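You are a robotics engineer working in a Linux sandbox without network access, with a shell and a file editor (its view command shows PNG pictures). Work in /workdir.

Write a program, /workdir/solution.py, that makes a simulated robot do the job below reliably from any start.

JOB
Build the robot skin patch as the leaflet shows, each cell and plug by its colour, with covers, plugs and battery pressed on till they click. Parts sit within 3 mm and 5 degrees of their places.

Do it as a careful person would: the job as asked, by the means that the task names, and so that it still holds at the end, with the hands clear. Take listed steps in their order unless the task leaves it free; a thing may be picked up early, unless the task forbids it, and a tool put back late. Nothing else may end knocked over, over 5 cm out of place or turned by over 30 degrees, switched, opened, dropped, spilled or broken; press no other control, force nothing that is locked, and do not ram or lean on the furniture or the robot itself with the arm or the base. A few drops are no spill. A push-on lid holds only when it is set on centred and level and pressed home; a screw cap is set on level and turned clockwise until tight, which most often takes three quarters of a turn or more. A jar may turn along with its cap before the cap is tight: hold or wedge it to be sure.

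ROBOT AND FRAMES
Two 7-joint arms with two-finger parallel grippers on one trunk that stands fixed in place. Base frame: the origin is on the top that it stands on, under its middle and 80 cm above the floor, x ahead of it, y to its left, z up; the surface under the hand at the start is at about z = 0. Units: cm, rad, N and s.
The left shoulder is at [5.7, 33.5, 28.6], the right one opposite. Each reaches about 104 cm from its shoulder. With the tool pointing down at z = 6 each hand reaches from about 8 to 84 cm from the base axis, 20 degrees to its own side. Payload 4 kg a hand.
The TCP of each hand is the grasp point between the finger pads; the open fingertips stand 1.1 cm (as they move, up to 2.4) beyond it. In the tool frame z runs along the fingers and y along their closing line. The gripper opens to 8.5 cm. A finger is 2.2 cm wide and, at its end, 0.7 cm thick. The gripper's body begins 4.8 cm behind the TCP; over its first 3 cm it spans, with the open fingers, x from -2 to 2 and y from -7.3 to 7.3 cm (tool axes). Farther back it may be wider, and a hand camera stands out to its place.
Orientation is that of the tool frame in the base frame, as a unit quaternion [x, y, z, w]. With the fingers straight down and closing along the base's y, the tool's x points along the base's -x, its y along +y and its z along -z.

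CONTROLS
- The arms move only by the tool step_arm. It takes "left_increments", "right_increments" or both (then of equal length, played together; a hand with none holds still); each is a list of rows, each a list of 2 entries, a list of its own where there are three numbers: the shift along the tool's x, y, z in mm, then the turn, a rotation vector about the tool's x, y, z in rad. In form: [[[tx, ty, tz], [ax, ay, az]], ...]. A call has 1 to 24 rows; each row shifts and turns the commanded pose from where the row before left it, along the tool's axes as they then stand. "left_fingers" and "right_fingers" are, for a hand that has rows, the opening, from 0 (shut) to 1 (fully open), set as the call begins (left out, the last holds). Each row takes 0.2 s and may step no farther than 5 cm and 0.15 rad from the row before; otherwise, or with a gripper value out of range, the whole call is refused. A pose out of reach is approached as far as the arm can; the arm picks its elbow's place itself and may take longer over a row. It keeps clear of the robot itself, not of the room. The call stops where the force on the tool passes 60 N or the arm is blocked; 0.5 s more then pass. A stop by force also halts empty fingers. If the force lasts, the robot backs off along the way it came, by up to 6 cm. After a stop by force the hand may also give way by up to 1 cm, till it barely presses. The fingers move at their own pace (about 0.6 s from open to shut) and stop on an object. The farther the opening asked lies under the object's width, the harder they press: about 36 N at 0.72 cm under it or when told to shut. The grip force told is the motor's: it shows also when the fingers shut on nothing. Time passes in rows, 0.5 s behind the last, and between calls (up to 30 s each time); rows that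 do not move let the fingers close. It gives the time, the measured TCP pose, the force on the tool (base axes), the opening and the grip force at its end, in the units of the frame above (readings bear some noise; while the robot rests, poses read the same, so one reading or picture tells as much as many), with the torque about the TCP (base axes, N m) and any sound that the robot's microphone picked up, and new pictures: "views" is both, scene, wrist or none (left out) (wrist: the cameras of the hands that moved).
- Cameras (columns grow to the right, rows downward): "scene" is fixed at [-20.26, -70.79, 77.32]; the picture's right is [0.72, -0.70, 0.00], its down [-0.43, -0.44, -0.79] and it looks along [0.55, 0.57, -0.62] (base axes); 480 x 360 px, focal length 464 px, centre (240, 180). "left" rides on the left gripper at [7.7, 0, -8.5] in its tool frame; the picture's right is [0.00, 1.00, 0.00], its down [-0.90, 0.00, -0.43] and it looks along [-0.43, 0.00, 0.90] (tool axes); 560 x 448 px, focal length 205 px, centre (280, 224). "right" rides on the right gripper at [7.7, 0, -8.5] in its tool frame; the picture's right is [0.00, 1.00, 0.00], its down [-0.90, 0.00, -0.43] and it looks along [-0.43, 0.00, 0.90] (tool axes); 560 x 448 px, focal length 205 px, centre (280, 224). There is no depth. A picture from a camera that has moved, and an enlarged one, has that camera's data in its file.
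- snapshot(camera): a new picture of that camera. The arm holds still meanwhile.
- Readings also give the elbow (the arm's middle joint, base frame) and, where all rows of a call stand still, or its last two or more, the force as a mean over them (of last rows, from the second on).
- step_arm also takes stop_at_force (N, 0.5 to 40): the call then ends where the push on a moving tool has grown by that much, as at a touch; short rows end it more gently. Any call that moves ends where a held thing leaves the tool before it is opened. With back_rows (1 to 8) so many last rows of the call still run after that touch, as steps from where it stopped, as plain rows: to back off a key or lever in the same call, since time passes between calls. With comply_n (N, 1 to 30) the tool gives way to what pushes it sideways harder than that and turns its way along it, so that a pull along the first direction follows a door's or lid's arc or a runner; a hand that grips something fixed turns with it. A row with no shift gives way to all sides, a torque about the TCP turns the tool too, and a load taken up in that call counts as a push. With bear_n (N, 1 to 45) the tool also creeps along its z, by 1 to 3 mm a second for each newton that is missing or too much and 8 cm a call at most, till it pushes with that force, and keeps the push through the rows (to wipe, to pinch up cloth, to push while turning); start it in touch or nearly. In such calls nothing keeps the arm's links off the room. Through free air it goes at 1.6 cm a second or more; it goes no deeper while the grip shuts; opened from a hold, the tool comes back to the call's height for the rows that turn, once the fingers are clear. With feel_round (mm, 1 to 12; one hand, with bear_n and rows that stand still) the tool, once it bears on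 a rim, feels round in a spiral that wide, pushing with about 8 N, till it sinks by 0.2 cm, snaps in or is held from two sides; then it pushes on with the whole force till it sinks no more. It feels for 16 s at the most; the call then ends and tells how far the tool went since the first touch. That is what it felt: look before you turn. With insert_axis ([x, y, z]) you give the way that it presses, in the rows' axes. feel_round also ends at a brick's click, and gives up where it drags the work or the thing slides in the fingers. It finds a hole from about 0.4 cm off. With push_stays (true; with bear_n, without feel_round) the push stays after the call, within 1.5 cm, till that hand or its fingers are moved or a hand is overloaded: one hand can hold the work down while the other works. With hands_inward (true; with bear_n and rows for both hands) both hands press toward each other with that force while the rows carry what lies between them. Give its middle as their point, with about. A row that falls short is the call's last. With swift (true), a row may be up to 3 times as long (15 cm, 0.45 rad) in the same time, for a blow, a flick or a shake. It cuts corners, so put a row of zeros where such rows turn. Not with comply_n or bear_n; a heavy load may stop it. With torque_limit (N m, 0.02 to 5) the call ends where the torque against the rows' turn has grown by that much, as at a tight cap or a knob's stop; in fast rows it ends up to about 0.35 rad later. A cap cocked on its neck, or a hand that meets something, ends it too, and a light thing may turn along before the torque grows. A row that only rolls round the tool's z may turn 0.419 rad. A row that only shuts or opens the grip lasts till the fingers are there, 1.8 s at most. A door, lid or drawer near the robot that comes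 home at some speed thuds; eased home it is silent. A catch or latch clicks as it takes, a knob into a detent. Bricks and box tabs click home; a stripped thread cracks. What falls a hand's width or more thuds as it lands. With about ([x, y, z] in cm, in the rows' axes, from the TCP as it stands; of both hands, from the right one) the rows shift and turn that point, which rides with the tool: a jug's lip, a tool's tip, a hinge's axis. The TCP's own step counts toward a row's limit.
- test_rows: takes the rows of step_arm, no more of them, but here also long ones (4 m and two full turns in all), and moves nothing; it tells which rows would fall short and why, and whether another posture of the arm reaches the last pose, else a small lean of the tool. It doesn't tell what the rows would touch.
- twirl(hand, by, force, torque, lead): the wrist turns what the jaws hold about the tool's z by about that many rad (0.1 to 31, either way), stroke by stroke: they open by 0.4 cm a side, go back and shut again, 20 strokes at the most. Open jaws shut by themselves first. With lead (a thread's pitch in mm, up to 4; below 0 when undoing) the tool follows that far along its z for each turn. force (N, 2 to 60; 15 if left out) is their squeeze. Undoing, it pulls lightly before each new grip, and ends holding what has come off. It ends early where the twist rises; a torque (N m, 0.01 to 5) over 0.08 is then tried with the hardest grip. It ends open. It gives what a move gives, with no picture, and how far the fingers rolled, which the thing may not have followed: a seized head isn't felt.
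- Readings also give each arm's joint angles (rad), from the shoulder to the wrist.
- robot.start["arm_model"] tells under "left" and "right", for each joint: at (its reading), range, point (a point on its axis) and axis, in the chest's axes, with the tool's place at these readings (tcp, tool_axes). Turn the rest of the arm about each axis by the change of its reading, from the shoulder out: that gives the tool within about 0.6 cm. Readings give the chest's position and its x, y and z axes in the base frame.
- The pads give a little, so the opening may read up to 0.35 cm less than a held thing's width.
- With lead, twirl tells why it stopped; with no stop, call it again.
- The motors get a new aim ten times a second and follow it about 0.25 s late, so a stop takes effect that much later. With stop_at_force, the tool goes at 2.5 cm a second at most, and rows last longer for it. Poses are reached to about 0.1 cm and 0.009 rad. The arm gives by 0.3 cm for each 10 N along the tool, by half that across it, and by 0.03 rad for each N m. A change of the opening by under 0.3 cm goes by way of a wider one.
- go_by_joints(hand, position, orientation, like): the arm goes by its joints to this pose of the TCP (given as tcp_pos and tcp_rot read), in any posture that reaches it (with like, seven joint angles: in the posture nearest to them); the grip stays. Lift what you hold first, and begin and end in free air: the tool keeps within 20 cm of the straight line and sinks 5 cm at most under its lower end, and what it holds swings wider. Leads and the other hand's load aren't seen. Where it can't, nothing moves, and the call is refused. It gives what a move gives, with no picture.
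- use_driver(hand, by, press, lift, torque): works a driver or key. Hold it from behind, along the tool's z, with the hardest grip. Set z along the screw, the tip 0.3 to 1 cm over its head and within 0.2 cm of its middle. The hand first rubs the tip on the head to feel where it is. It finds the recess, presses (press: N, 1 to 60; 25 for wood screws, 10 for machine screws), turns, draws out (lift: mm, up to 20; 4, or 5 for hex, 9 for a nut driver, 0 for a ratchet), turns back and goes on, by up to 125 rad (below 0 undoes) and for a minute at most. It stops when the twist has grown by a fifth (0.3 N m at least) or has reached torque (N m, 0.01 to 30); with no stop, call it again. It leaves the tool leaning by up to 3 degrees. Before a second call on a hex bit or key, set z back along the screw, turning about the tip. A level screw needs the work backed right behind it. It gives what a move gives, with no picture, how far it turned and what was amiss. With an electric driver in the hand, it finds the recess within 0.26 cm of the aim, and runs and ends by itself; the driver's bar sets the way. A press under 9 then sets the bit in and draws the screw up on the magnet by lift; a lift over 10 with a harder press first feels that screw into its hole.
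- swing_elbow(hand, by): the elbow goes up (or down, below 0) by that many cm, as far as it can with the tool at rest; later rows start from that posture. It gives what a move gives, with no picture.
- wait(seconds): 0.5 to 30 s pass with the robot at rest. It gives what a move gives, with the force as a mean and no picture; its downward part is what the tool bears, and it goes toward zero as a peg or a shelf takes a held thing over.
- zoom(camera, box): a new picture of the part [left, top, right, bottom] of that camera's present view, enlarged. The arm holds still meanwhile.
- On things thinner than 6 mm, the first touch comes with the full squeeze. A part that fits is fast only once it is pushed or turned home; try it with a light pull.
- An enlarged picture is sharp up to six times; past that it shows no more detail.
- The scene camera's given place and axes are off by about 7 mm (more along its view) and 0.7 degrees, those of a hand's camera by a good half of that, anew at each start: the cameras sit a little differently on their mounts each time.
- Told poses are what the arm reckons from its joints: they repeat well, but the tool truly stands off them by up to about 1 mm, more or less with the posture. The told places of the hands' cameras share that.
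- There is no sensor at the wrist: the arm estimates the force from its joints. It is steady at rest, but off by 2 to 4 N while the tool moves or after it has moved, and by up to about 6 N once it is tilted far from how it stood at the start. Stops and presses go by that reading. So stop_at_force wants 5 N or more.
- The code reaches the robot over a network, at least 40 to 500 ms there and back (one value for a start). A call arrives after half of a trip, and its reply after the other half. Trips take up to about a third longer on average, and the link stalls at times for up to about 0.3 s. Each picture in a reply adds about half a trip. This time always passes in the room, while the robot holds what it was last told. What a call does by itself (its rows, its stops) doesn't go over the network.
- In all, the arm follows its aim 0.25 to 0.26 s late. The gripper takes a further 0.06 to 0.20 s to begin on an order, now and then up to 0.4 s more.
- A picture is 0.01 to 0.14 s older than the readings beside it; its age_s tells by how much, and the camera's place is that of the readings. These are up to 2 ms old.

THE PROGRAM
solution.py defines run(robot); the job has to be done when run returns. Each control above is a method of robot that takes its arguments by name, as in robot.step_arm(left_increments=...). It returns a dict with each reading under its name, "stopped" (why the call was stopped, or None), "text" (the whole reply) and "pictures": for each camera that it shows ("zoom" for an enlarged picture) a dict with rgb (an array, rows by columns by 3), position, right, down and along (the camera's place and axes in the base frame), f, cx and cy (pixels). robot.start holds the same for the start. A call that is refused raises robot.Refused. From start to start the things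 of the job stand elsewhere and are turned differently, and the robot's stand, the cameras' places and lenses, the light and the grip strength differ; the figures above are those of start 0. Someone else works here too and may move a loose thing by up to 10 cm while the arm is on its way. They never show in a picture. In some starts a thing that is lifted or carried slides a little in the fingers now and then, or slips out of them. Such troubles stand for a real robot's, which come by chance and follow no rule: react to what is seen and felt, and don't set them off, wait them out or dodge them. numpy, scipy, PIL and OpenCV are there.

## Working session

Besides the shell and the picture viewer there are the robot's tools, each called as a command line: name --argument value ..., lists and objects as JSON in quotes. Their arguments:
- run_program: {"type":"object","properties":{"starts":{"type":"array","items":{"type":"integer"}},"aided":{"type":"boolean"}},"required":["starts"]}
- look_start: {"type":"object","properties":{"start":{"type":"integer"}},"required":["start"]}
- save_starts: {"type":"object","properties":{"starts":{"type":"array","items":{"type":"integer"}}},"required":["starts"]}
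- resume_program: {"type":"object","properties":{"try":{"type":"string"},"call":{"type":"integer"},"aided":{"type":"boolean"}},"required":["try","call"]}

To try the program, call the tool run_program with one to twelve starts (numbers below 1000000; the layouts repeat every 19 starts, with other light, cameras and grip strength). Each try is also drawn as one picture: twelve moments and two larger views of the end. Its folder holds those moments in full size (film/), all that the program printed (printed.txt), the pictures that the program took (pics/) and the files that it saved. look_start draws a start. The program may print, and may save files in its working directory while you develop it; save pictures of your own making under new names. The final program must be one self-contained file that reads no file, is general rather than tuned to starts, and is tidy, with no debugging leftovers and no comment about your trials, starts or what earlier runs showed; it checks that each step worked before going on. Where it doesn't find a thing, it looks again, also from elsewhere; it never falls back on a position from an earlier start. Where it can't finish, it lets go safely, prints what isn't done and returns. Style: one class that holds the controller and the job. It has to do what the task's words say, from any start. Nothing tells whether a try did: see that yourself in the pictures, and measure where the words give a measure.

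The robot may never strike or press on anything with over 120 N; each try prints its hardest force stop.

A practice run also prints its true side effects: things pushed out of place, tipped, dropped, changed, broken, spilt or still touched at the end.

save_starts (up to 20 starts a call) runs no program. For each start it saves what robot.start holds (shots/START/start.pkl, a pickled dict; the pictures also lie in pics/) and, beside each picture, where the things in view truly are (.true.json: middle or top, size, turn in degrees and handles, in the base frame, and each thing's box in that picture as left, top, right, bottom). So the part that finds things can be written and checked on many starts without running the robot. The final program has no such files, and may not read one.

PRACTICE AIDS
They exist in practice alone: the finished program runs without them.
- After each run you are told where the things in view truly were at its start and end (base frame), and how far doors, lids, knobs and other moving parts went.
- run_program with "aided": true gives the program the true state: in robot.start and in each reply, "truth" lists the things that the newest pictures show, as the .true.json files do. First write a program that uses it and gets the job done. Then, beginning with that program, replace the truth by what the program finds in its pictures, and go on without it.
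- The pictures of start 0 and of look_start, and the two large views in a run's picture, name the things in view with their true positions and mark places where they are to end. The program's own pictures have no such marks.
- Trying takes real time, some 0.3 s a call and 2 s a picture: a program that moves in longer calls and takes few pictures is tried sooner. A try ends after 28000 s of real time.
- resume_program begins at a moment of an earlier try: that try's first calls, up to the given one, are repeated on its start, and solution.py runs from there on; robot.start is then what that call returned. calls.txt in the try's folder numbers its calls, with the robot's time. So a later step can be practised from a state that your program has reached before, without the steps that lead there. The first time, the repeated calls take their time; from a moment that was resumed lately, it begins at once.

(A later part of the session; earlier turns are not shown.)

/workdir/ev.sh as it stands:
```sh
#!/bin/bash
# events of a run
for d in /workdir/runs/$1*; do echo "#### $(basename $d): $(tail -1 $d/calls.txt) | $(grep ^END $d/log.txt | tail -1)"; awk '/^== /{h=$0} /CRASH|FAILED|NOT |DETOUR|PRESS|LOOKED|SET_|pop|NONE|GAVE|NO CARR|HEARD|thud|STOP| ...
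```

run_program --starts '[31,32,33,34,35,36,37,38,39,40,41,42]'

```text
start 31: the program ran to its end; ended at 1944 s after 729 calls; force stops 0; side effects: none; picture: runs/016_start31/film.png
truly, at the start (base frame, cm): skin carrier middle [31.0, 0.4, 1.0], turned -91.0 degrees; range cell middle [31.2, 34.9, 1.5], turned -90.0 degrees; force cell middle [41.1, 29.1, 1.5], turned 169.0 degrees; heat cell middle [41.9, 43.6, 1.4], turned 133.0 degrees; force cell middle [32.9, 40.4, 1.5], turned -6.0 degrees; force cell middle [31.2, 28.1, 1.5], turned -90.0 degrees; range cell middle [41.2, 35.8, 1.5], turned 10.0 degrees; heat cell middle [35.3, 22.8, 1.5], turned -79.0 degrees; skin hub middle [20.9, -20.0, 1.5], turned -89.0 degrees; cell cover middle [38.2, -18.0, 1.5], turned -90.0 degrees; cell cover middle [38.2, -25.0, 1.5], turned -90.0 degrees; cell cover middle [39.9, -32.5, 1.5], turned 85.0 degrees; cell cover middle [38.0, -50.8, 0.9], turned -174.0 degrees; cell cover middle [30.7, -18.0, 1.5], turned -90.0 degrees; cell cover middle [32.3, -25.9, 1.5], turned 0.0 degrees; cell cover middle [30.7, -32.0, 1.5], turned -90.0 degrees
truly, at the end (base frame, cm): skin carrier middle [31.0, 0.4, 1.0], turned -91.0 degrees; range cell middle [31.1, 4.4, 2.3], turned -91.0 degrees; force cell middle [31.2, 10.0, 2.3], turned -151.0 degrees; heat cell middle [35.9, 1.5, 2.3], turned -91.0 degrees; force cell middle [31.0, -1.2, 2.3], turned -91.0 degrees; force cell middle [36.0, 7.1, 2.3], turned -151.0 degrees; range cell middle [26.3, 7.3, 2.3], turned -91.0 degrees; heat cell middle [26.2, 1.7, 2.3], turned -151.0 degrees; skin hub middle [20.9, -20.0, 1.5], turned -89.0 degrees; cell cover middle [35.9, 1.5, 2.4], turned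 -151.0 degrees; cell cover middle [31.2, 10.0, 2.4], turned 29.0 degrees; cell cover middle [26.3, 7.3, 2.4], turned 29.0 degrees; cell cover middle [31.0, -1.2, 2.4], turned -31.0 degrees; cell cover middle [36.0, 7.1, 2.4], turned 29.0 degrees; cell cover middle [30.9, 4.2, 4.2], turned 18.0 degrees; terminator plug middle [28.0, 37.3, 1.4], turned 68.0 degrees
CRASH RuntimeError('dev time cap')

start 32: the program ran to its end; ended at 1786 s after 773 calls; force stops 0; side effects: skin cover1 is still touched; picture: runs/016_start32/film.png
truly, at the start (base frame, cm): skin carrier middle [31.4, -4.6, 1.0], turned -91.0 degrees; range cell middle [29.0, 33.1, 1.5], turned -164.0 degrees; force cell middle [37.3, 24.7, 1.5], turned 70.0 degrees; heat cell middle [40.3, 37.6, 1.5], turned 159.0 degrees; force cell middle [30.1, 39.2, 1.5], turned -53.0 degrees; force cell middle [26.7, 18.9, 1.5], turned -99.0 degrees; range cell middle [38.0, 29.9, 1.5], turned -90.0 degrees; heat cell middle [39.4, 12.8, 1.5], turned 171.0 degrees; skin hub middle [21.0, -25.1, 1.5], turned -22.0 degrees; cell cover middle [38.2, -23.0, 1.5], turned -90.0 degrees; cell cover middle [38.2, -30.0, 1.5], turned -90.0 degrees; cell cover middle [38.2, -37.0, 1.5], turned -90.0 degrees; cell cover middle [27.3, -54.0, 0.9], turned -106.0 degrees; cell cover middle [30.7, -23.0, 1.5], turned -90.0 degrees; cell cover middle [30.7, -30.0, 1.5], turned -90.0 degrees; cell cover middle [27.2, -37.6, 1.5], turned -9.0 degrees
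truly, at the end (base frame, cm): skin carrier middle [31.4, -4.6, 1.0], turned -91.0 degrees; range cell middle [26.7, 2.3, 2.3], turned 89.0 degrees; force cell middle [31.4, -6.2, 2.3], turned 29.0 degrees; heat cell middle [26.6, -3.4, 2.3], turned 149.0 degrees; force cell middle [36.4, 2.1, 2.3], turned -151.0 degrees; force cell middle [31.6, 5.0, 2.3], turned 149.0 degrees; range cell middle [31.6, -0.6, 2.3], turned -151.0 degrees; heat cell middle [36.3, -3.5, 2.3], turned 149.0 degrees; skin hub middle [21.0, -25.1, 1.5], turned -22.0 degrees; cell cover middle [31.6, -0.5, 4.2], turned -91.0 degrees; cell cover middle [36.4, 2.1, 3.8], turned 149.0 degrees; cell cover middle [38.2, -37.0, 1.5], turned -90.0 degrees; cell cover middle [27.3, -54.0, 0.9], turned -106.0 degrees; cell cover middle [31.5, -0.6, 2.4], turned -91.0 degrees; cell cover middle [31.4, -6.2, 2.4], turned -31.0 degrees; cell cover middle [27.2, -37.6, 1.5], turned -9.0 degrees
CRASH RuntimeError('dev time cap')

start 33: the program ran to its end; ended at 1907 s after 841 calls; force stops 0; side effects: none; picture: runs/016_start33/film.png
truly, at the start (base frame, cm): skin carrier middle [27.0, -9.1, 1.0], turned -84.0 degrees; range cell middle [31.2, 24.9, 1.5], turned -90.0 degrees; force cell middle [40.3, 17.8, 1.5], turned -115.0 degrees; heat cell middle [42.8, 35.1, 1.3], turned 83.0 degrees; force cell middle [25.4, 37.1, 1.2], turned -150.0 degrees; force cell middle [31.2, 18.1, 1.5], turned -90.0 degrees; range cell middle [38.0, 24.9, 1.5], turned -90.0 degrees; heat cell middle [35.5, 8.8, 1.5], turned -68.0 degrees; skin hub middle [23.8, -33.4, 1.5], turned -176.0 degrees; cell cover middle [38.2, -28.0, 1.5], turned -90.0 degrees; cell cover middle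 [38.2, -35.0, 1.5], turned -90.0 degrees; cell cover middle [38.2, -42.0, 1.5], turned -90.0 degrees; cell cover middle [34.7, -54.3, 1.3], turned -23.0 degrees; cell cover middle [30.7, -28.0, 1.5], turned -90.0 degrees; cell cover middle [30.7, -35.0, 1.5], turned -90.0 degrees; cell cover middle [30.7, -42.0, 1.5], turned -90.0 degrees
truly, at the end (base frame, cm): skin carrier middle [27.0, -9.1, 1.0], turned -84.0 degrees; range cell middle [26.6, -5.1, 2.3], turned -144.0 degrees; force cell middle [27.2, -10.7, 2.3], turned -144.0 degrees; heat cell middle [22.1, -8.4, 2.3], turned -23.0 degrees; force cell middle [26.0, 0.4, 2.3], turned 156.0 degrees; force cell middle [31.2, -1.8, 2.3], turned -144.0 degrees; range cell middle [21.5, -2.8, 2.3], turned -144.0 degrees; heat cell middle [31.8, -7.4, 2.3], turned -84.0 degrees; skin hub middle [30.8, -17.9, 2.3], turned -84.0 degrees; cell cover middle [27.2, -10.7, 2.4], turned -84.0 degrees; cell cover middle [31.1, -1.8, 2.4], turned 36.0 degrees; cell cover middle [21.5, -2.8, 2.4], turned -144.0 degrees; cell cover middle [22.1, -8.4, 2.4], turned 96.0 degrees; cell cover middle [26.6, -5.1, 2.4], turned -24.0 degrees; cell cover middle [31.7, -7.4, 2.4], turned -24.0 degrees; cell cover middle [26.0, 0.5, 2.4], turned 36.0 degrees
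CRASH RuntimeError('dev time cap')

start 34: the program ran to its end; ended at 1459 s after 776 calls; force stops 0; side effects: none; picture: runs/016_start34/film.png
truly, at the start (base frame, cm): skin carrier middle [23.3, -5.1, 1.0], turned -93.0 degrees; range cell middle [31.2, 29.9, 1.5], turned -90.0 degrees; force cell middle [40.8, 24.9, 1.5], turned -60.0 degrees; heat cell middle [42.9, 38.5, 1.2], turned 35.0 degrees; force cell middle [35.9, 35.5, 1.5], turned -81.0 degrees; force cell middle [29.9, 21.7, 1.5], turned -61.0 degrees; range cell middle [38.0, 29.9, 1.5], turned -90.0 degrees; heat cell middle [38.0, 16.3, 1.5], turned -90.0 degrees; skin hub middle [19.4, -28.9, 1.4], turned 120.0 degrees; cell cover middle [38.2, -23.0, 1.5], turned -90.0 degrees; cell cover middle [38.2, -30.0, 1.5], turned -90.0 degrees; cell cover middle [40.7, -36.4, 1.5], turned 179.0 degrees; cell cover middle [37.5, -47.0, 1.5], turned -9.0 degrees; cell cover middle [31.9, -22.9, 1.5], turned 90.0 degrees; cell cover middle [30.7, -30.0, 1.5], turned -90.0 degrees; cell cover middle [30.9, -39.0, 1.5], turned -98.0 degrees
truly, at the end (base frame, cm): skin carrier middle [23.3, -5.1, 1.0], turned -93.0 degrees; range cell middle [18.8, 1.9, 2.3], turned 87.0 degrees; force cell middle [23.2, -6.7, 2.3], turned -153.0 degrees; heat cell middle [18.5, -3.7, 2.3], turned 27.0 degrees; force cell middle [23.8, 4.5, 2.3], turned -153.0 degrees; force cell middle [28.5, 1.4, 2.3], turned -93.0 degrees; range cell middle [23.5, -1.1, 2.3], turned -93.0 degrees; heat cell middle [28.2, -4.2, 2.3], turned -93.0 degrees; skin hub middle [25.6, -14.5, 2.3], turned -93.0 degrees; cell cover middle [23.2, -6.7, 2.4], turned -93.0 degrees; cell cover middle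 [28.5, 1.4, 2.4], turned -93.0 degrees; cell cover middle [18.8, 1.9, 2.4], turned -153.0 degrees; cell cover middle [18.5, -3.7, 2.4], turned -93.0 degrees; cell cover middle [23.5, -1.1, 2.4], turned 147.0 degrees; cell cover middle [28.2, -4.2, 2.4], turned -93.0 degrees; cell cover middle [23.8, 4.5, 2.4], turned 27.0 degrees
The skin patch is built.

start 35: the program ran to its end; ended at 1688 s after 752 calls; force stops 0; side effects: skin cover0 is still touched; picture: runs/016_start35/film.png
truly, at the start (base frame, cm): skin carrier middle [23.4, -3.0, 1.0], turned -93.0 degrees; range cell middle [27.7, 29.5, 1.5], turned -69.0 degrees; force cell middle [33.0, 23.1, 1.5], turned -90.0 degrees; heat cell middle [36.1, 36.6, 1.5], turned -1.0 degrees; force cell middle [29.2, 39.8, 1.5], turned 115.0 degrees; force cell middle [26.2, 23.1, 1.5], turned -90.0 degrees; range cell middle [33.0, 29.9, 1.5], turned -90.0 degrees; heat cell middle [31.6, 17.7, 1.5], turned 78.0 degrees; cell cover middle [33.2, -23.0, 1.5], turned -90.0 degrees; cell cover middle [34.7, -30.0, 1.5], turned 79.0 degrees; cell cover middle [33.2, -37.0, 1.5], turned -90.0 degrees; cell cover middle [31.1, -54.9, 0.9], turned 45.0 degrees; cell cover middle [25.7, -23.0, 1.5], turned -90.0 degrees; cell cover middle [25.7, -30.0, 1.5], turned -90.0 degrees; cell cover middle [25.7, -37.0, 1.5], turned -90.0 degrees; terminator plug middle [23.1, 41.5, 1.4], turned -110.0 degrees
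truly, at the end (base frame, cm): skin carrier middle [23.4, -3.0, 1.0], turned -93.0 degrees; range cell middle [23.6, 1.0, 2.3], turned -153.0 degrees; force cell middle [28.6, 3.5, 2.3], turned -153.0 degrees; heat cell middle [18.6, -1.6, 2.3], turned -33.0 degrees; force cell middle [23.8, 6.6, 2.3], turned 27.0 degrees; force cell middle [23.3, -4.6, 2.3], turned -153.0 degrees; range cell middle [18.9, 4.0, 2.3], turned -153.0 degrees; heat cell middle [28.3, -2.1, 2.3], turned 87.0 degrees; cell cover middle [23.9, 6.7, 3.8], turned -34.0 degrees; cell cover middle [34.7, -30.0, 1.5], turned 79.0 degrees; cell cover middle [33.2, -37.0, 1.5], turned -90.0 degrees; cell cover middle [31.1, -54.9, 0.9], turned 45.0 degrees; cell cover middle [23.6, 1.0, 2.4], turned -93.0 degrees; cell cover middle [25.6, -30.1, 1.5], turned -89.0 degrees; cell cover middle [25.7, -37.0, 1.5], turned -90.0 degrees; terminator plug middle [23.1, 41.5, 1.4], turned -110.0 degrees
CRASH RuntimeError('dev time cap')

start 36: the program ran to its end; ended at 1068 s after 537 calls; force stops 0; side effects: none; picture: runs/016_start36/film.png
truly, at the start (base frame, cm): skin carrier middle [27.2, 2.7, 1.0], turned -86.0 degrees; range cell middle [31.2, 34.9, 1.5], turned -90.0 degrees; force cell middle [38.0, 28.1, 1.5], turned -90.0 degrees; heat cell middle [39.8, 43.1, 1.5], turned -20.0 degrees; force cell middle [28.4, 46.1, 1.4], turned -121.0 degrees; force cell middle [29.0, 23.3, 1.5], turned -2.0 degrees; range cell middle [38.0, 34.9, 1.5], turned -90.0 degrees; heat cell middle [35.1, 21.7, 1.5], turned 77.0 degrees; skin hub middle [22.3, -24.9, 1.5], turned -43.0 degrees; cell cover middle [40.2, -19.5, 1.5], turned -95.0 degrees; cell cover middle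 [39.6, -26.5, 1.5], turned -95.0 degrees; cell cover middle [40.6, -35.7, 1.5], turned -104.0 degrees; cell cover middle [30.5, -49.5, 0.9], turned -69.0 degrees; cell cover middle [32.7, -18.9, 1.5], turned -95.0 degrees; cell cover middle [32.1, -25.8, 1.5], turned -95.0 degrees; cell cover middle [31.5, -32.8, 1.5], turned -95.0 degrees
truly, at the end (base frame, cm): skin carrier middle [27.2, 2.7, 1.0], turned -86.0 degrees; range cell middle [27.0, 6.7, 2.3], turned -146.0 degrees; force cell middle [31.6, 9.8, 2.3], turned -146.0 degrees; heat cell middle [32.0, 4.2, 2.3], turned -86.0 degrees; force cell middle [26.6, 12.3, 2.3], turned 154.0 degrees; force cell middle [27.4, 1.1, 2.3], turned -26.0 degrees; range cell middle [21.9, 9.1, 2.3], turned -147.0 degrees; heat cell middle [22.3, 3.5, 2.3], turned 34.0 degrees; skin hub middle [30.6, -6.3, 2.3], turned -86.0 degrees; cell cover middle [27.3, 1.1, 2.4], turned -85.0 degrees; cell cover middle [31.6, 9.8, 2.4], turned -26.0 degrees; cell cover middle [27.0, 6.7, 2.4], turned -86.0 degrees; cell cover middle [32.0, 4.2, 2.4], turned -146.0 degrees; terminator plug middle [27.0, -6.6, 3.7], turned 91.0 degrees; lamp plug middle [30.4, -6.3, 4.0], turned 132.0 degrees; aerial plug middle [33.7, -6.1, 5.2], turned -74.0 degrees
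The skin patch is built.

start 37: the program ran to its end; ended at 1779 s after 776 calls; force stops 0; side effects: none; picture: runs/016_start37/film.png
truly, at the start (base frame, cm): skin carrier middle [29.8, 4.8, 1.0], turned -91.0 degrees; range cell middle [31.2, 39.9, 1.5], turned -90.0 degrees; force cell middle [41.0, 33.6, 1.5], turned -13.0 degrees; heat cell middle [42.3, 49.9, 1.3], turned 58.0 degrees; force cell middle [31.2, 46.7, 1.5], turned -90.0 degrees; force cell middle [32.6, 35.0, 1.5], turned -157.0 degrees; range cell middle [42.1, 38.8, 1.4], turned 179.0 degrees; heat cell middle [34.7, 24.2, 1.5], turned -74.0 degrees; skin hub middle [20.0, -19.6, 1.5], turned 81.0 degrees; cell cover middle [38.2, -13.0, 1.5], turned -90.0 degrees; cell cover middle [38.2, -20.0, 1.5], turned -90.0 degrees; cell cover middle [38.2, -27.0, 1.5], turned -90.0 degrees; cell cover middle [39.2, -38.2, 1.4], turned 165.0 degrees; cell cover middle [30.7, -13.0, 1.5], turned -90.0 degrees; cell cover middle [30.7, -20.0, 1.5], turned -90.0 degrees; cell cover middle [30.7, -27.0, 1.5], turned -90.0 degrees
truly, at the end (base frame, cm): skin carrier middle [29.8, 4.8, 1.0], turned -91.0 degrees; range cell middle [29.9, 8.7, 2.3], turned -92.0 degrees; force cell middle [34.8, 11.4, 2.3], turned -32.0 degrees; heat cell middle [24.9, 6.1, 2.3], turned -152.0 degrees; force cell middle [30.0, 14.4, 2.3], turned 149.0 degrees; force cell middle [29.7, 3.2, 2.3], turned 149.0 degrees; range cell middle [25.1, 11.7, 2.3], turned 89.0 degrees; heat cell middle [34.7, 5.8, 2.3], turned -91.0 degrees; cell cover middle [29.7, 3.2, 2.4], turned -91.0 degrees; cell cover middle [34.8, 11.5, 2.4], turned -91.0 degrees; cell cover middle [25.1, 11.7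, 2.4], turned -91.0 degrees; cell cover middle [29.9, 8.8, 2.4], turned -91.0 degrees; cell cover middle [34.7, 5.9, 2.4], turned -151.0 degrees; cell cover middle [30.0, 14.4, 2.4], turned 29.0 degrees; terminator plug middle [33.3, 18.4, 0.9], turned -87.0 degrees; lamp plug middle [32.2, -4.4, 4.0], turned 124.0 degrees
CRASH RuntimeError('dev time cap')

start 38: the program ran to its end; ended at 1135 s after 559 calls; force stops 0; side effects: none; picture: runs/016_start38/film.png
truly, at the start (base frame, cm): skin carrier middle [28.1, 2.6, 1.0], turned -90.0 degrees; range cell middle [27.4, 33.3, 1.5], turned 5.0 degrees; force cell middle [38.4, 29.1, 1.5], turned -90.0 degrees; heat cell middle [33.7, 46.0, 1.5], turned -104.0 degrees; force cell middle [27.7, 41.9, 1.5], turned -175.0 degrees; force cell middle [29.2, 27.9, 1.5], turned -89.0 degrees; range cell middle [38.3, 35.9, 1.5], turned -90.0 degrees; heat cell middle [33.3, 21.7, 1.5], turned -97.0 degrees; skin hub middle [22.7, -24.7, 1.5], turned -7.0 degrees; cell cover middle [40.8, -17.8, 1.4], turned -12.0 degrees; cell cover middle [37.3, -26.6, 1.5], turned -94.0 degrees; cell cover middle [38.6, -34.8, 1.5], turned -70.0 degrees; cell cover middle [36.0, -43.1, 1.5], turned 67.0 degrees; cell cover middle [30.3, -19.1, 1.5], turned -94.0 degrees; cell cover middle [29.8, -26.1, 1.5], turned -94.0 degrees; cell cover middle [29.4, -33.1, 1.5], turned -94.0 degrees
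truly, at the end (base frame, cm): skin carrier middle [28.1, 2.6, 1.0], turned -90.0 degrees; range cell middle [28.1, 6.6, 2.3], turned -30.0 degrees; force cell middle [28.1, 1.0, 2.3], turned -150.0 degrees; heat cell middle [33.0, 3.8, 2.3], turned 91.0 degrees; force cell middle [28.0, 12.2, 2.3], turned -90.0 degrees; force cell middle [32.9, 9.4, 2.3], turned -150.0 degrees; range cell middle [23.2, 9.3, 2.3], turned -90.0 degrees; heat cell middle [23.3, 3.7, 2.3], turned -150.0 degrees; skin hub middle [31.0, -6.6, 2.3], turned -90.0 degrees; cell cover middle [28.1, 1.0, 2.4], turned 150.0 degrees; cell cover middle [32.9, 9.4, 2.4], turned -30.0 degrees; cell cover middle [23.2, 9.3, 2.4], turned -90.0 degrees; cell cover middle [23.3, 3.7, 2.4], turned 150.0 degrees; cell cover middle [28.1, 6.6, 2.4], turned -89.0 degrees; cell cover middle [33.0, 3.8, 2.4], turned -149.0 degrees; cell cover middle [28.0, 12.2, 2.4], turned 30.0 degrees
The skin patch is built.

start 39: the program ran to its end; ended at 1814 s after 881 calls; force stops 0; side effects: none; picture: runs/016_start39/film.png
truly, at the start (base frame, cm): skin carrier middle [26.3, 0.4, 1.0], turned 1.0 degrees; range cell middle [31.2, 34.9, 1.5], turned -90.0 degrees; force cell middle [36.4, 21.5, 1.5], turned -96.0 degrees; heat cell middle [37.2, 46.8, 1.2], turned -13.0 degrees; force cell middle [34.2, 40.2, 1.5], turned -38.0 degrees; force cell middle [30.8, 24.5, 1.5], turned -150.0 degrees; range cell middle [38.0, 34.9, 1.5], turned -90.0 degrees; heat cell middle [39.0, 16.3, 1.3], turned -62.0 degrees; skin hub middle [21.4, -22.8, 1.5], turned -8.0 degrees; cell cover middle [38.1, -17.2, 1.5], turned -95.0 degrees; cell cover middle [37.4, -24.1, 1.5], turned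 -95.0 degrees; cell cover middle [38.2, -34.4, 1.5], turned -51.0 degrees; cell cover middle [36.2, -47.7, 0.9], turned -97.0 degrees; cell cover middle [30.6, -16.5, 1.5], turned -95.0 degrees; cell cover middle [29.9, -23.4, 1.5], turned -95.0 degrees; cell cover middle [29.3, -30.4, 1.5], turned -95.0 degrees
truly, at the end (base frame, cm): skin carrier middle [26.3, 0.4, 1.0], turned 1.0 degrees; range cell middle [22.4, 0.3, 2.3], turned 121.0 degrees; force cell middle [27.9, 0.4, 2.3], turned -59.0 degrees; heat cell middle [25.2, -4.4, 2.3], turned -118.0 degrees; force cell middle [16.8, 0.2, 2.3], turned -119.0 degrees; force cell middle [19.4, 5.1, 2.3], turned 121.0 degrees; range cell middle [19.7, -4.6, 2.3], turned -179.0 degrees; heat cell middle [25.0, 5.2, 2.3], turned -59.0 degrees; skin hub middle [21.4, -22.8, 1.5], turned -8.0 degrees; cell cover middle [27.9, 0.5, 2.4], turned -119.0 degrees; cell cover middle [19.4, 5.1, 2.4], turned 61.0 degrees; cell cover middle [19.6, -4.6, 2.4], turned 61.0 degrees; cell cover middle [30.3, -11.5, 1.3], turned 117.0 degrees; cell cover middle [22.3, 0.4, 2.4], turned -58.0 degrees; cell cover middle [25.0, 5.3, 2.4], turned -59.0 degrees; cell cover middle [16.7, 0.2, 2.4], turned -59.0 degrees
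CRASH RuntimeError('dev time cap')

start 40: the program ran to its end; ended at 1488 s after 735 calls; force stops 0; side effects: none; picture: runs/016_start40/film.png
truly, at the start (base frame, cm): skin carrier middle [27.3, -4.4, 1.0], turned -96.0 degrees; range cell middle [29.7, 27.3, 1.5], turned -155.0 degrees; force cell middle [38.0, 23.1, 1.5], turned -90.0 degrees; heat cell middle [40.9, 36.0, 1.5], turned 147.0 degrees; force cell middle [34.3, 35.9, 1.5], turned 169.0 degrees; force cell middle [32.0, 14.9, 1.5], turned -109.0 degrees; range cell middle [38.0, 29.9, 1.5], turned -90.0 degrees; heat cell middle [40.6, 13.1, 1.5], turned -18.0 degrees; skin hub middle [19.2, -32.2, 1.4], turned 61.0 degrees; cell cover middle [38.2, -23.0, 1.5], turned -90.0 degrees; cell cover middle [38.2, -30.0, 1.5], turned -90.0 degrees; cell cover middle [38.2, -37.0, 1.5], turned -90.0 degrees; cell cover middle [29.0, -53.9, 0.9], turned -48.0 degrees; cell cover middle [30.7, -23.0, 1.5], turned -90.0 degrees; cell cover middle [30.7, -30.0, 1.5], turned -90.0 degrees; cell cover middle [30.7, -37.0, 1.5], turned -90.0 degrees
truly, at the end (base frame, cm): skin carrier middle [27.3, -4.4, 1.0], turned -96.0 degrees; force cell middle [32.9, 1.8, 2.3], turned -156.0 degrees; heat cell middle [22.7, -2.7, 2.3], turned 23.0 degrees; force cell middle [28.4, 5.1, 2.3], turned -156.0 degrees; force cell middle [27.2, -6.0, 2.3], turned -156.0 degrees; range cell middle [23.2, 2.9, 2.3], turned -157.0 degrees; heat cell middle [32.3, -3.7, 2.3], turned -37.0 degrees; skin hub middle [29.1, -13.8, 2.3], turned -96.0 degrees; cell cover middle [27.2, -5.9, 2.4], turned -96.0 degrees; cell cover middle [32.9, 1.9, 2.4], turned -96.0 degrees; cell cover middle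 [23.3, 2.9, 2.4], turned -96.0 degrees; cell cover middle [22.7, -2.6, 2.4], turned 24.0 degrees; cell cover middle [27.8, -0.4, 2.4], turned -96.0 degrees; cell cover middle [32.3, -3.7, 2.4], turned -156.0 degrees; cell cover middle [28.4, 5.2, 2.4], turned 24.0 degrees; terminator plug middle [25.5, -13.4, 3.7], turned -98.0 degrees
The skin patch is built.

start 41: the program ran to its end; ended at 1501 s after 579 calls; force stops 0; side effects: none; picture: runs/016_start41/film.png
truly, at the start (base frame, cm): skin carrier middle [23.8, -12.4, 1.0], turned -95.0 degrees; range cell middle [27.2, 18.8, 1.5], turned 103.0 degrees; force cell middle [31.3, 12.4, 1.5], turned -157.0 degrees; heat cell middle [31.4, 30.2, 1.5], turned 127.0 degrees; force cell middle [26.2, 26.7, 1.5], turned -90.0 degrees; force cell middle [26.2, 13.1, 1.5], turned -90.0 degrees; range cell middle [36.1, 18.1, 1.5], turned 87.0 degrees; heat cell middle [33.0, 6.3, 1.5], turned -90.0 degrees; skin hub middle [18.4, -35.9, 1.5], turned -1.0 degrees; cell cover middle [33.1, -31.7, 1.5], turned -91.0 degrees; cell cover middle [33.0, -38.7, 1.5], turned -91.0 degrees; cell cover middle [32.8, -45.7, 1.5], turned -91.0 degrees; cell cover middle [32.8, -64.3, 0.9], turned 119.0 degrees; cell cover middle [25.6, -31.5, 1.5], turned -91.0 degrees; cell cover middle [25.5, -38.5, 1.5], turned -91.0 degrees; cell cover middle [25.3, -45.5, 1.5], turned -91.0 degrees
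truly, at the end (base frame, cm): skin carrier middle [23.8, -12.4, 1.0], turned -95.0 degrees; range cell middle [24.1, -8.5, 2.3], turned 85.0 degrees; force cell middle [29.2, -6.1, 2.3], turned -154.0 degrees; heat cell middle [19.1, -10.9, 2.3], turned 85.0 degrees; force cell middle [24.6, -2.9, 2.3], turned -155.0 degrees; force cell middle [23.6, -14.0, 2.3], turned -155.0 degrees; range cell middle [19.5, -5.3, 2.3], turned 25.0 degrees; heat cell middle [28.7, -11.6, 2.3], turned -95.0 degrees; skin hub middle [25.3, -26.3, 1.8], turned -92.0 degrees; cell cover middle [23.6, -14.0, 2.4], turned -95.0 degrees; cell cover middle [29.2, -6.0, 2.4], turned -95.0 degrees; cell cover middle [24.5, -2.8, 2.4], turned -35.0 degrees; cell cover middle [19.0, -10.8, 2.4], turned -155.0 degrees; cell cover middle [24.1, -8.4, 2.4], turned -35.0 degrees; cell cover middle [28.7, -11.6, 2.4], turned -95.0 degrees; cell cover middle [19.5, -5.2, 2.4], turned 26.0 degrees
Not done: hub, red plug, yellow plug, black plug, battery

start 42: the program ran to its end; ended at 1261 s after 653 calls; force stops 0; side effects: none; picture: runs/016_start42/film.png
truly, at the start (base frame, cm): skin carrier middle [30.4, -7.3, 1.0], turned -86.0 degrees; range cell middle [31.2, 24.9, 1.5], turned -90.0 degrees; force cell middle [41.4, 17.8, 1.5], turned 11.0 degrees; heat cell middle [41.8, 36.9, 1.2], turned -19.0 degrees; force cell middle [31.2, 31.7, 1.5], turned -90.0 degrees; force cell middle [30.4, 15.8, 1.5], turned 5.0 degrees; range cell middle [36.3, 29.4, 1.5], turned 15.0 degrees; heat cell middle [35.7, 11.5, 1.5], turned 0.0 degrees; skin hub middle [21.1, -31.8, 1.5], turned -15.0 degrees; cell cover middle [38.0, -26.9, 1.5], turned -71.0 degrees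; cell cover middle [37.0, -33.9, 1.5], turned -84.0 degrees; cell cover middle [39.6, -39.8, 1.5], turned -178.0 degrees; cell cover middle [37.7, -50.2, 1.5], turned 105.0 degrees; cell cover middle [28.8, -27.7, 1.5], turned -84.0 degrees; cell cover middle [29.5, -34.7, 1.5], turned -84.0 degrees; cell cover middle [30.3, -41.6, 1.5], turned -84.0 degrees
truly, at the end (base frame, cm): skin carrier middle [30.4, -7.3, 1.0], turned -86.0 degrees; range cell middle [30.2, -3.4, 2.3], turned -146.0 degrees; force cell middle [34.8, -0.3, 2.3], turned 34.0 degrees; heat cell middle [25.5, -6.5, 2.3], turned -146.0 degrees; force cell middle [29.8, 2.2, 2.3], turned -146.0 degrees; force cell middle [30.5, -9.0, 2.3], turned -26.0 degrees; range cell middle [25.1, -0.9, 2.3], turned -26.0 degrees; heat cell middle [35.2, -5.8, 2.3], turned -26.0 degrees; skin hub middle [33.8, -16.4, 2.3], turned -86.0 degrees; cell cover middle [30.5, -8.9, 2.4], turned 34.0 degrees; cell cover middle [35.2, -5.8, 2.4], turned -26.0 degrees; cell cover middle [29.8, 2.2, 2.4], turned -26.0 degrees; cell cover middle [25.5, -6.5, 2.4], turned -146.0 degrees; cell cover middle [30.1, -3.4, 2.4], turned -26.0 degrees; cell cover middle [34.8, -0.2, 2.4], turned -26.0 degrees; cell cover middle [25.1, -0.9, 2.4], turned -86.0 degrees
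Not done: battery
```

```bash
cd /workdir && sed -i 's#/CRASH|FAILED#/CHAOS|CRASH|FAILED#' ev.sh && for s in 31 32 35; do ./ev.sh 016_start$s 150 | head -42; done
```

```text
#### 016_start31: 729 1943.7 s zoom | END cover False try 1 cpu 658 real 3099
== green cell [1.6, 0.0] c72
  CHAOS green cell at [29.6, 25.2, 5.6] tilt 39 oncarrier [-24.9, -2.2]
  TRAVEL FAILED [30.9, -1.17, 9.54] tilt 0.0 yaw -60.9 [0.8, 0.3, 0.6, 2.4, -0.4, 0.5, 0.2]
  CARRY NONE
  LOOKED AROUND [31.1, 25.1, 8.1]
  SET_DOWN
== green cell [1.6, 0.0] c94
  DETOUR left 4.3 w3.4 pick [24.52, 28.1, 4.12] tilt 18.2 yaw 4.7 place [30.33, 29.07, 4.14] tilt 18.0 yaw 60.0 level 0>0
  SET_DOWN
== green cell [1.6, 0.0] c111
  DETOUR left 2.3 w3.0 pick [30.94, 27.84, 4.11] tilt 29.5 yaw 59.8 place [30.59, 29.53, 4.16] tilt 30.0 yaw -30.0 level 0>0
  SET_DOWN
== orange cell [-1.2, 4.8] c131
  PICK FAILED
== green cell [-6.8, 4.8] c167
  DETOUR right 9.4 w3.4 pick [31.64, 27.54, 3.49] tilt 36.3 yaw -30.2 place [29.3, 27.29, 3.23] tilt 54.0 yaw 60.0 level 0>1
  SET_DOWN
== green cell [-9.6, 0.0] c214
  CHAOS green cell at [31.8, 14.0, 7.1] tilt 39 oncarrier [-14.0, 0.4]
  TRAVEL FAILED [31.09, 10.03, 9.54] tilt 0.0 yaw -60.9 [0.3, 0.4, -0.5, 2.1, 0.3, 0.7, 0.0]
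  CARRY NONE
  LOOKED AROUND [32.6, 12.8, 9.6]
  SET_DOWN
== green cell [-9.6, 0.0] c236
  DETOUR right 11.1 w3.4 pick [31.44, 14.79, 3.46] tilt 35.5 yaw -60.9 place [31.19, 18.94, 2.97] tilt 54.0 yaw 120.0 level -1>0
  SET_DOWN
== green cell [-9.6, 0.0] c255
  DETOUR left 2.0 w3.0 pick [31.12, 21.55, 4.23] tilt 30.5 yaw -60.1 place [30.57, 20.02, 4.07] tilt 30.0 yaw 30.0 level 0>0
  SET_DOWN
== purple cell [-6.8, -4.8] c276
  CHAOS purple cell at [25.3, 9.0, 8.2] tilt 57 oncarrier [-9.0, -6.1]
  TRAVEL FAILED [26.19, 7.31, 9.54] tilt 0.0 yaw -60.9 [0.5, 0.4, -0.5, 2.1, 0.3, 0.7, -0.1]
  CARRY NONE
  LOOKED AROUND [26.2, 7.3, 10.1]
  SET_DOWN
== green cell [1.6, 0.0] c344
  DETOUR right 8.3 w3.4 pick [28.37, 20.11, 3.34] tilt 36.2 yaw -149.8 place [30.66, 19.86, 3.17] tilt 54.0 yaw 120.0 level 0>1
  SET_DOWN
== green cell [1.6, 0.0] c364
  CHAOS green cell at [30.8, -1.2, 7.1] tilt 0 oncarrier [1.7, -0.1]
  TRAVEL FAILED [30.9, -1.17, 9.54] tilt 0.0 yaw -60.9 [0.7, 0.5, -0.4, 1.8, 0.3, 0.8, -0.1]
#### 016_start32: 772 1786.3 s step_arm | END cover False try 3 cpu 609 real 3202
== purple cell [-4.0, 0.0] c51
  CHAOS purple cell at [34.8, 19.0, 5.7] tilt 43 oncarrier [-24.3, 2.6]
  TRAVEL FAILED [31.52, -0.74, 9.54] tilt 0.0 yaw -61.2 [0.2, 0.4, -0.4, 2.2, 0.3, 0.6, 0.3]
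  CARRY NONE
  LOOKED AROUND [35.4, 17.6, 8.0]
  SET_DOWN
== purple cell [-4.0, 0.0] c73
  DETOUR left 6.1 w3.0 pick [33.22, 29.21, 3.36] tilt 36.3 yaw 106.6 place [31.04, 23.83, 3.91] tilt 59.4 yaw 55.5 level -1>0
  SET_DOWN
== purple cell [-4.0, 0.0] c90
  DETOUR left 2.3 w3.0 pick [31.12, 25.65, 4.1] tilt 30.4 yaw -90.1 place [31.03, 24.91, 4.16] tilt 30.0 yaw 60.0 level 0>0
  SET_DOWN
== orange cell [-1.2, 4.8] c131
  CHAOS orange cell at [36.3, -3.7, 7.2] tilt 0 oncarrier [-1.1, 4.8]
  TRAVEL FAILED [36.31, -3.64, 9.54] tilt 0.0 yaw -61.2 [0.7, 0.6, -0.3, 1.7, 0.2, 0.9, 0.0]
  CARRY NONE
  LOOKED AROUND [36.3, -3.6, 10.2]
  SET_DOWN
== green cell [-6.8, 4.8] c175
    c192 l t424.9 3 [36.69, 1.62, 5.99] F[0.1, -1.2, 0.9] w0.0  STOP stopped in row 1 (left hand): the held thing left the tool 
  seat FAILED togo [-0.01, -0.06, 0.2] clicks 0
  LOOKED AROUND [36.5, 1.9, 2.4]
  SET_DOWN
== green cell [-6.8, 4.8] c199
  seat FAILED togo [-0.17, -0.36, 1.84] clicks 0
  seat FAILED togo [-0.26, -0.17, 1.26] clicks 0
  CARRY NONE
  SET_DOWN
== green cell [-6.8, 4.8] c240
  CHAOS green cell at [34.3, 7.7, 5.9] tilt 0 oncarrier [-12.5, 2.6]
  TRAVEL FAILED [36.43, 1.96, 9.54] tilt 0.0 yaw -61.2 [0.5, 0.5, -0.3, 2.0, 0.2, 0.7, 0.0]
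  CARRY NONE
  LOOKED AROUND [34.3, 7.8, 9.0]
  SET_DOWN
== green cell [-9.6, 0.0] c261
  DETOUR left 4.5 w3.0 pick [34.67, 12.5, 3.3] tilt 40.2 yaw 66.3 place [29.54, 13.36, 4.17] tilt 39.5 yaw 15.7 level -1>0
  SET_DOWN
== green cell [-9.6, 0.0] c281
  DETOUR right 8.7 w3.4 pick [31.58, 15.89, 3.27] tilt 36.0 yaw 29.8 place [30.62, 13.93, 3.11] tilt 54.0 yaw 120.0 level 0>1
  SET_DOWN
== purple cell [-6.8, -4.8] c324
#### 016_start35: 752 1687.9 s step_arm | END cover False try 2 cpu 321 real 3228
== green cell [-9.6, 0.0] c143
  CHAOS green cell at [23.8, 6.5, 7.2] tilt 0 oncarrier [-9.6, -0.0]
  TRAVEL FAILED [24.03, 6.17, 9.71] tilt 9.0 yaw -62.7 [0.7, 0.5, -0.5, 2.0, 0.3, 0.9, -0.2]
  CARRY NONE
  LOOKED AROUND [23.8, 6.5, 10.2]
  SET_DOWN
== cover [1.6, 0.0] c259
  CHAOS cover at [30.8, -22.1, 6.3] tilt 59 oncarrier [19.4, 7.9]
  TRAVEL FAILED [23.32, -4.58, 9.63] tilt 0.0 yaw 57.4 [-0.0, 0.4, -0.6, 2.3, 0.4, 0.6, 0.2]
  CARRY NONE
  LOOKED AROUND [31.8, -20.4, 8.1]
  SET_DOWN
== cover [1.6, 0.0] c281
  seat FAILED togo [-0.06, -0.01, 1.47] clicks 1
  seat FAILED togo [0.05, -0.28, 1.41] clicks 1
  seat FAILED togo [-0.04, 0.06, 1.45] clicks 1
  SET_DOWN
== cover [1.6, 0.0] c331
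  seat FAILED togo [-0.11, -0.27, 1.46] clicks 1
  seat FAILED togo [0.01, -0.18, 1.44] clicks 1
  seat FAILED togo [-0.33, 0.23, 1.47] clicks 1
  SET_DOWN
== cover [-1.2, 4.8] c381
  seat FAILED togo [-0.35, 0.17, 1.46] clicks 1
  seat FAILED togo [0.05, -0.04, 1.48] clicks 1
  seat FAILED togo [0.04, -0.08, 1.45] clicks 1
  SET_DOWN
== cover [-1.2, 4.8] c433
  seat FAILED togo [0.01, 0.15, 1.47] clicks 1
  seat FAILED togo [-0.13, 0.15, 1.47] clicks 1
  seat FAILED togo [-0.08, 0.22, 1.45] clicks 1
  SET_DOWN
== cover [-1.2, 4.8] c483
  seat FAILED togo [-0.02, 0.13, 1.5] clicks 1
  seat FAILED togo [-0.25, -0.06, 1.47] clicks 1
  seat FAILED togo [-0.05, -0.16, 1.48] clicks 1
  SET_DOWN
== cover [-6.8, 4.8] c533
  seat FAILED togo [-0.1, -0.23, 1.3] clicks 1
  seat FAILED togo [-0.34, -0.19, 1.38] clicks 1
  seat FAILED togo [0.08, -0.26, 1.34] clicks 1
```

```bash
cd /workdir && for d in runs/016*; do echo "$d chaos=$(grep -c CHAOS $d/log.txt) $(grep ^END $d/log.txt | tail -1) zooms=$(grep -c zoom $d/log.txt) look=$(grep -c LOOKED $d/log.txt) surv=$(grep -c SURV $d/log.txt)"; done
```

```text
runs/016_start31 chaos=5 END cover False try 1 cpu 658 real 3099 zooms=206 look=5 surv=10
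runs/016_start32 chaos=7 END cover False try 3 cpu 609 real 3202 zooms=219 look=8 surv=8
runs/016_start33 chaos=6 END yellow plug True try 3 cpu 491 real 3245 zooms=229 look=9 surv=2
runs/016_start34 chaos=3 END battery True try 5 cpu 321 real 2434 zooms=207 look=4 surv=3
runs/016_start35 chaos=4 END cover False try 2 cpu 321 real 3228 zooms=208 look=4 surv=2
runs/016_start36 chaos=1 END battery True try 2 cpu 176 real 1742 zooms=159 look=2 surv=2
runs/016_start37 chaos=11 END black plug False try 1 cpu 516 real 2934 zooms=220 look=11 surv=5
runs/016_start38 chaos=2 END battery True try 2 cpu 249 real 1948 zooms=164 look=3 surv=2
runs/016_start39 chaos=7 END cover False try 9 cpu 391 real 3151 zooms=235 look=10 surv=3
runs/016_start40 chaos=7 END battery True try 1 cpu 355 real 2488 zooms=200 look=7 surv=2
runs/016_start41 chaos=4 END hub False try 12 cpu 741 real 2927 zooms=181 look=12 surv=2
runs/016_start42 chaos=6 END battery False try 12 cpu 358 real 2227 zooms=192 look=6 surv=2
```

```bash
cd /workdir && awk '/^== cover \[1.6, 0.0\] c259/{p=1} /^== cover \[-1.2, 4.8\] c381/{p=0} p' runs/016_start35/log.txt | grep -v "^    c.* [lr] t" | cut -c1-200 | head -60
```

```text
== cover [1.6, 0.0] c259
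    c261 zoom #80  
    c263 zoom #81  
  seen cover [33.3, -22.9, 1.7] t0 s0.47
  plan right 1.2 w4.16 pick [33.28, -22.94, 4.0] tilt 0.3 yaw 60.4 place [23.32, -4.58, 4.63] tilt 0.0 yaw 57.4 level 1>1
    c266 zoom #82  
  fit pick s0.59 d[-0.07, -0.05, -0.17] r[0.1, 0.1, 0.0]
  CHAOS cover at [30.8, -22.1, 6.3] tilt 59 oncarrier [19.4, 7.9]
  TRAVEL FAILED [23.32, -4.58, 9.63] tilt 0.0 yaw 57.4 [-0.0, 0.4, -0.6, 2.3, 0.4, 0.6, 0.2]
  CARRY NONE
    c279 zoom #83  
    c281 zoom #84  
  seen cover [33.3, -37.0, 1.4] t1 s0.51; cover [34.8, -30.0, 1.4] t2 s0.47; cover [25.7, -30.1, 1.4] t1 s0.50; cover [26.0, -25.4, 1.5] t1 s0.47
  LOOKED AROUND [31.8, -20.4, 8.1]
  SET_DOWN
END cover False try 1 cpu 160 real 1002
== cover [1.6, 0.0] c281
    c283 zoom #85  
    c285 zoom #86  
  seen cover [25.6, -30.1, 1.4] t0 s0.55; cover [26.0, -25.4, 1.5] t1 s0.51
  plan right 2.0 w4.16 pick [26.09, -25.09, 3.88] tilt 17.4 yaw 72.1 place [23.53, -4.25, 4.62] tilt 18.0 yaw 57.4 level 1>1
    c288 zoom #87  
  fit pick s0.63 d[0.02, -0.05, -0.05] r[-0.5, 0.4, -0.0]
    c294 zoom #88  
  fit measure_grip s0.45 d[-0.06, -0.1, -0.19] r[0.4, 0.2, -0.0]
  fit measure_grip s0.33 d[0.47, 0.73, -0.08] r[19.0, -12.4, -0.2]
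  fit measure_grip s0.34 d[0.39, 0.6, -0.03] r[7.9, -5.4, -0.2]
  fit measure_grip s0.46 d[0.05, 0.08, -0.22] r[12.4, -7.5, -0.1]
    c295 zoom #89  
  fit measure_slot s0.52 d[-0.03, 0.01, 0.02] r[0.1, -0.0, 0.0]
    c297 zoom #90  
  fit measure_grip s0.48 d[0.01, 0.03, 0.07] r[-0.8, 0.6, -0.1]
  seat FAILED togo [-0.06, -0.01, 1.47] clicks 1
    c305 zoom #91  
  fit measure_grip s0.45 d[-0.0, -0.0, 0.0] r[-0.1, 0.2, 0.2]
  fit measure_grip s0.33 d[0.53, 0.82, 0.04] r[19.8, -13.5, 0.4]
  fit measure_grip s0.34 d[0.43, 0.68, 0.09] r[8.8, -6.3, 0.0]
  fit measure_grip s0.45 d[0.52, 0.82, 0.39] r[13.0, -8.2, 0.4]
  fit measure_grip s0.46 d[0.41, 0.65, 0.42] r[1.0, -0.5, 0.2]
  fit measure_grip s0.46 d[0.1, 0.17, 0.6] r[1.0, -0.5, 0.2]
    c306 zoom #92  
  fit measure_slot s0.52 d[-0.02, -0.03, 0.02] r[0.1, -0.0, 0.1]
    c308 zoom #93  
  fit measure_grip s0.47 d[0.0, 0.01, 0.07] r[-1.0, 0.6, -0.1]
  seat FAILED togo [0.05, -0.28, 1.41] clicks 1
    c316 zoom #94  
  fit measure_grip s0.44 d[-0.01, 0.0, 0.0] r[0.1, 0.2, 0.1]
  fit measure_grip s0.33 d[0.53, 0.82, 0.04] r[19.7, -13.3, 0.5]
  fit measure_grip s0.34 d[0.43, 0.66, 0.11] r[7.8, -5.9, 0.2]
  fit measure_grip s0.45 d[0.52, 0.82, 0.39] r[12.9, -8.3, 0.4]
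  fit measure_grip s0.45 d[0.41, 0.64, 0.42] r[0.9, -0.6, 0.1]
    c317 zoom #95  
  fit measure_slot s0.54 d[-0.02, -0.03, 0.02] r[0.1, -0.0, 0.1]
    c319 zoom #96  
  fit measure_grip s0.48 d[0.01, 0.02, 0.07] r[-0.9, 0.5, -0.1]
  seat FAILED togo [-0.04, 0.06, 1.45] clicks 1
    c327 zoom #97  
  fit measure_grip s0.49 d[-0.02, -0.02, -0.07] r[0.2, -0.8, 0.1]
  SET_DOWN
END cover False try 2 cpu 173 real 1216
```

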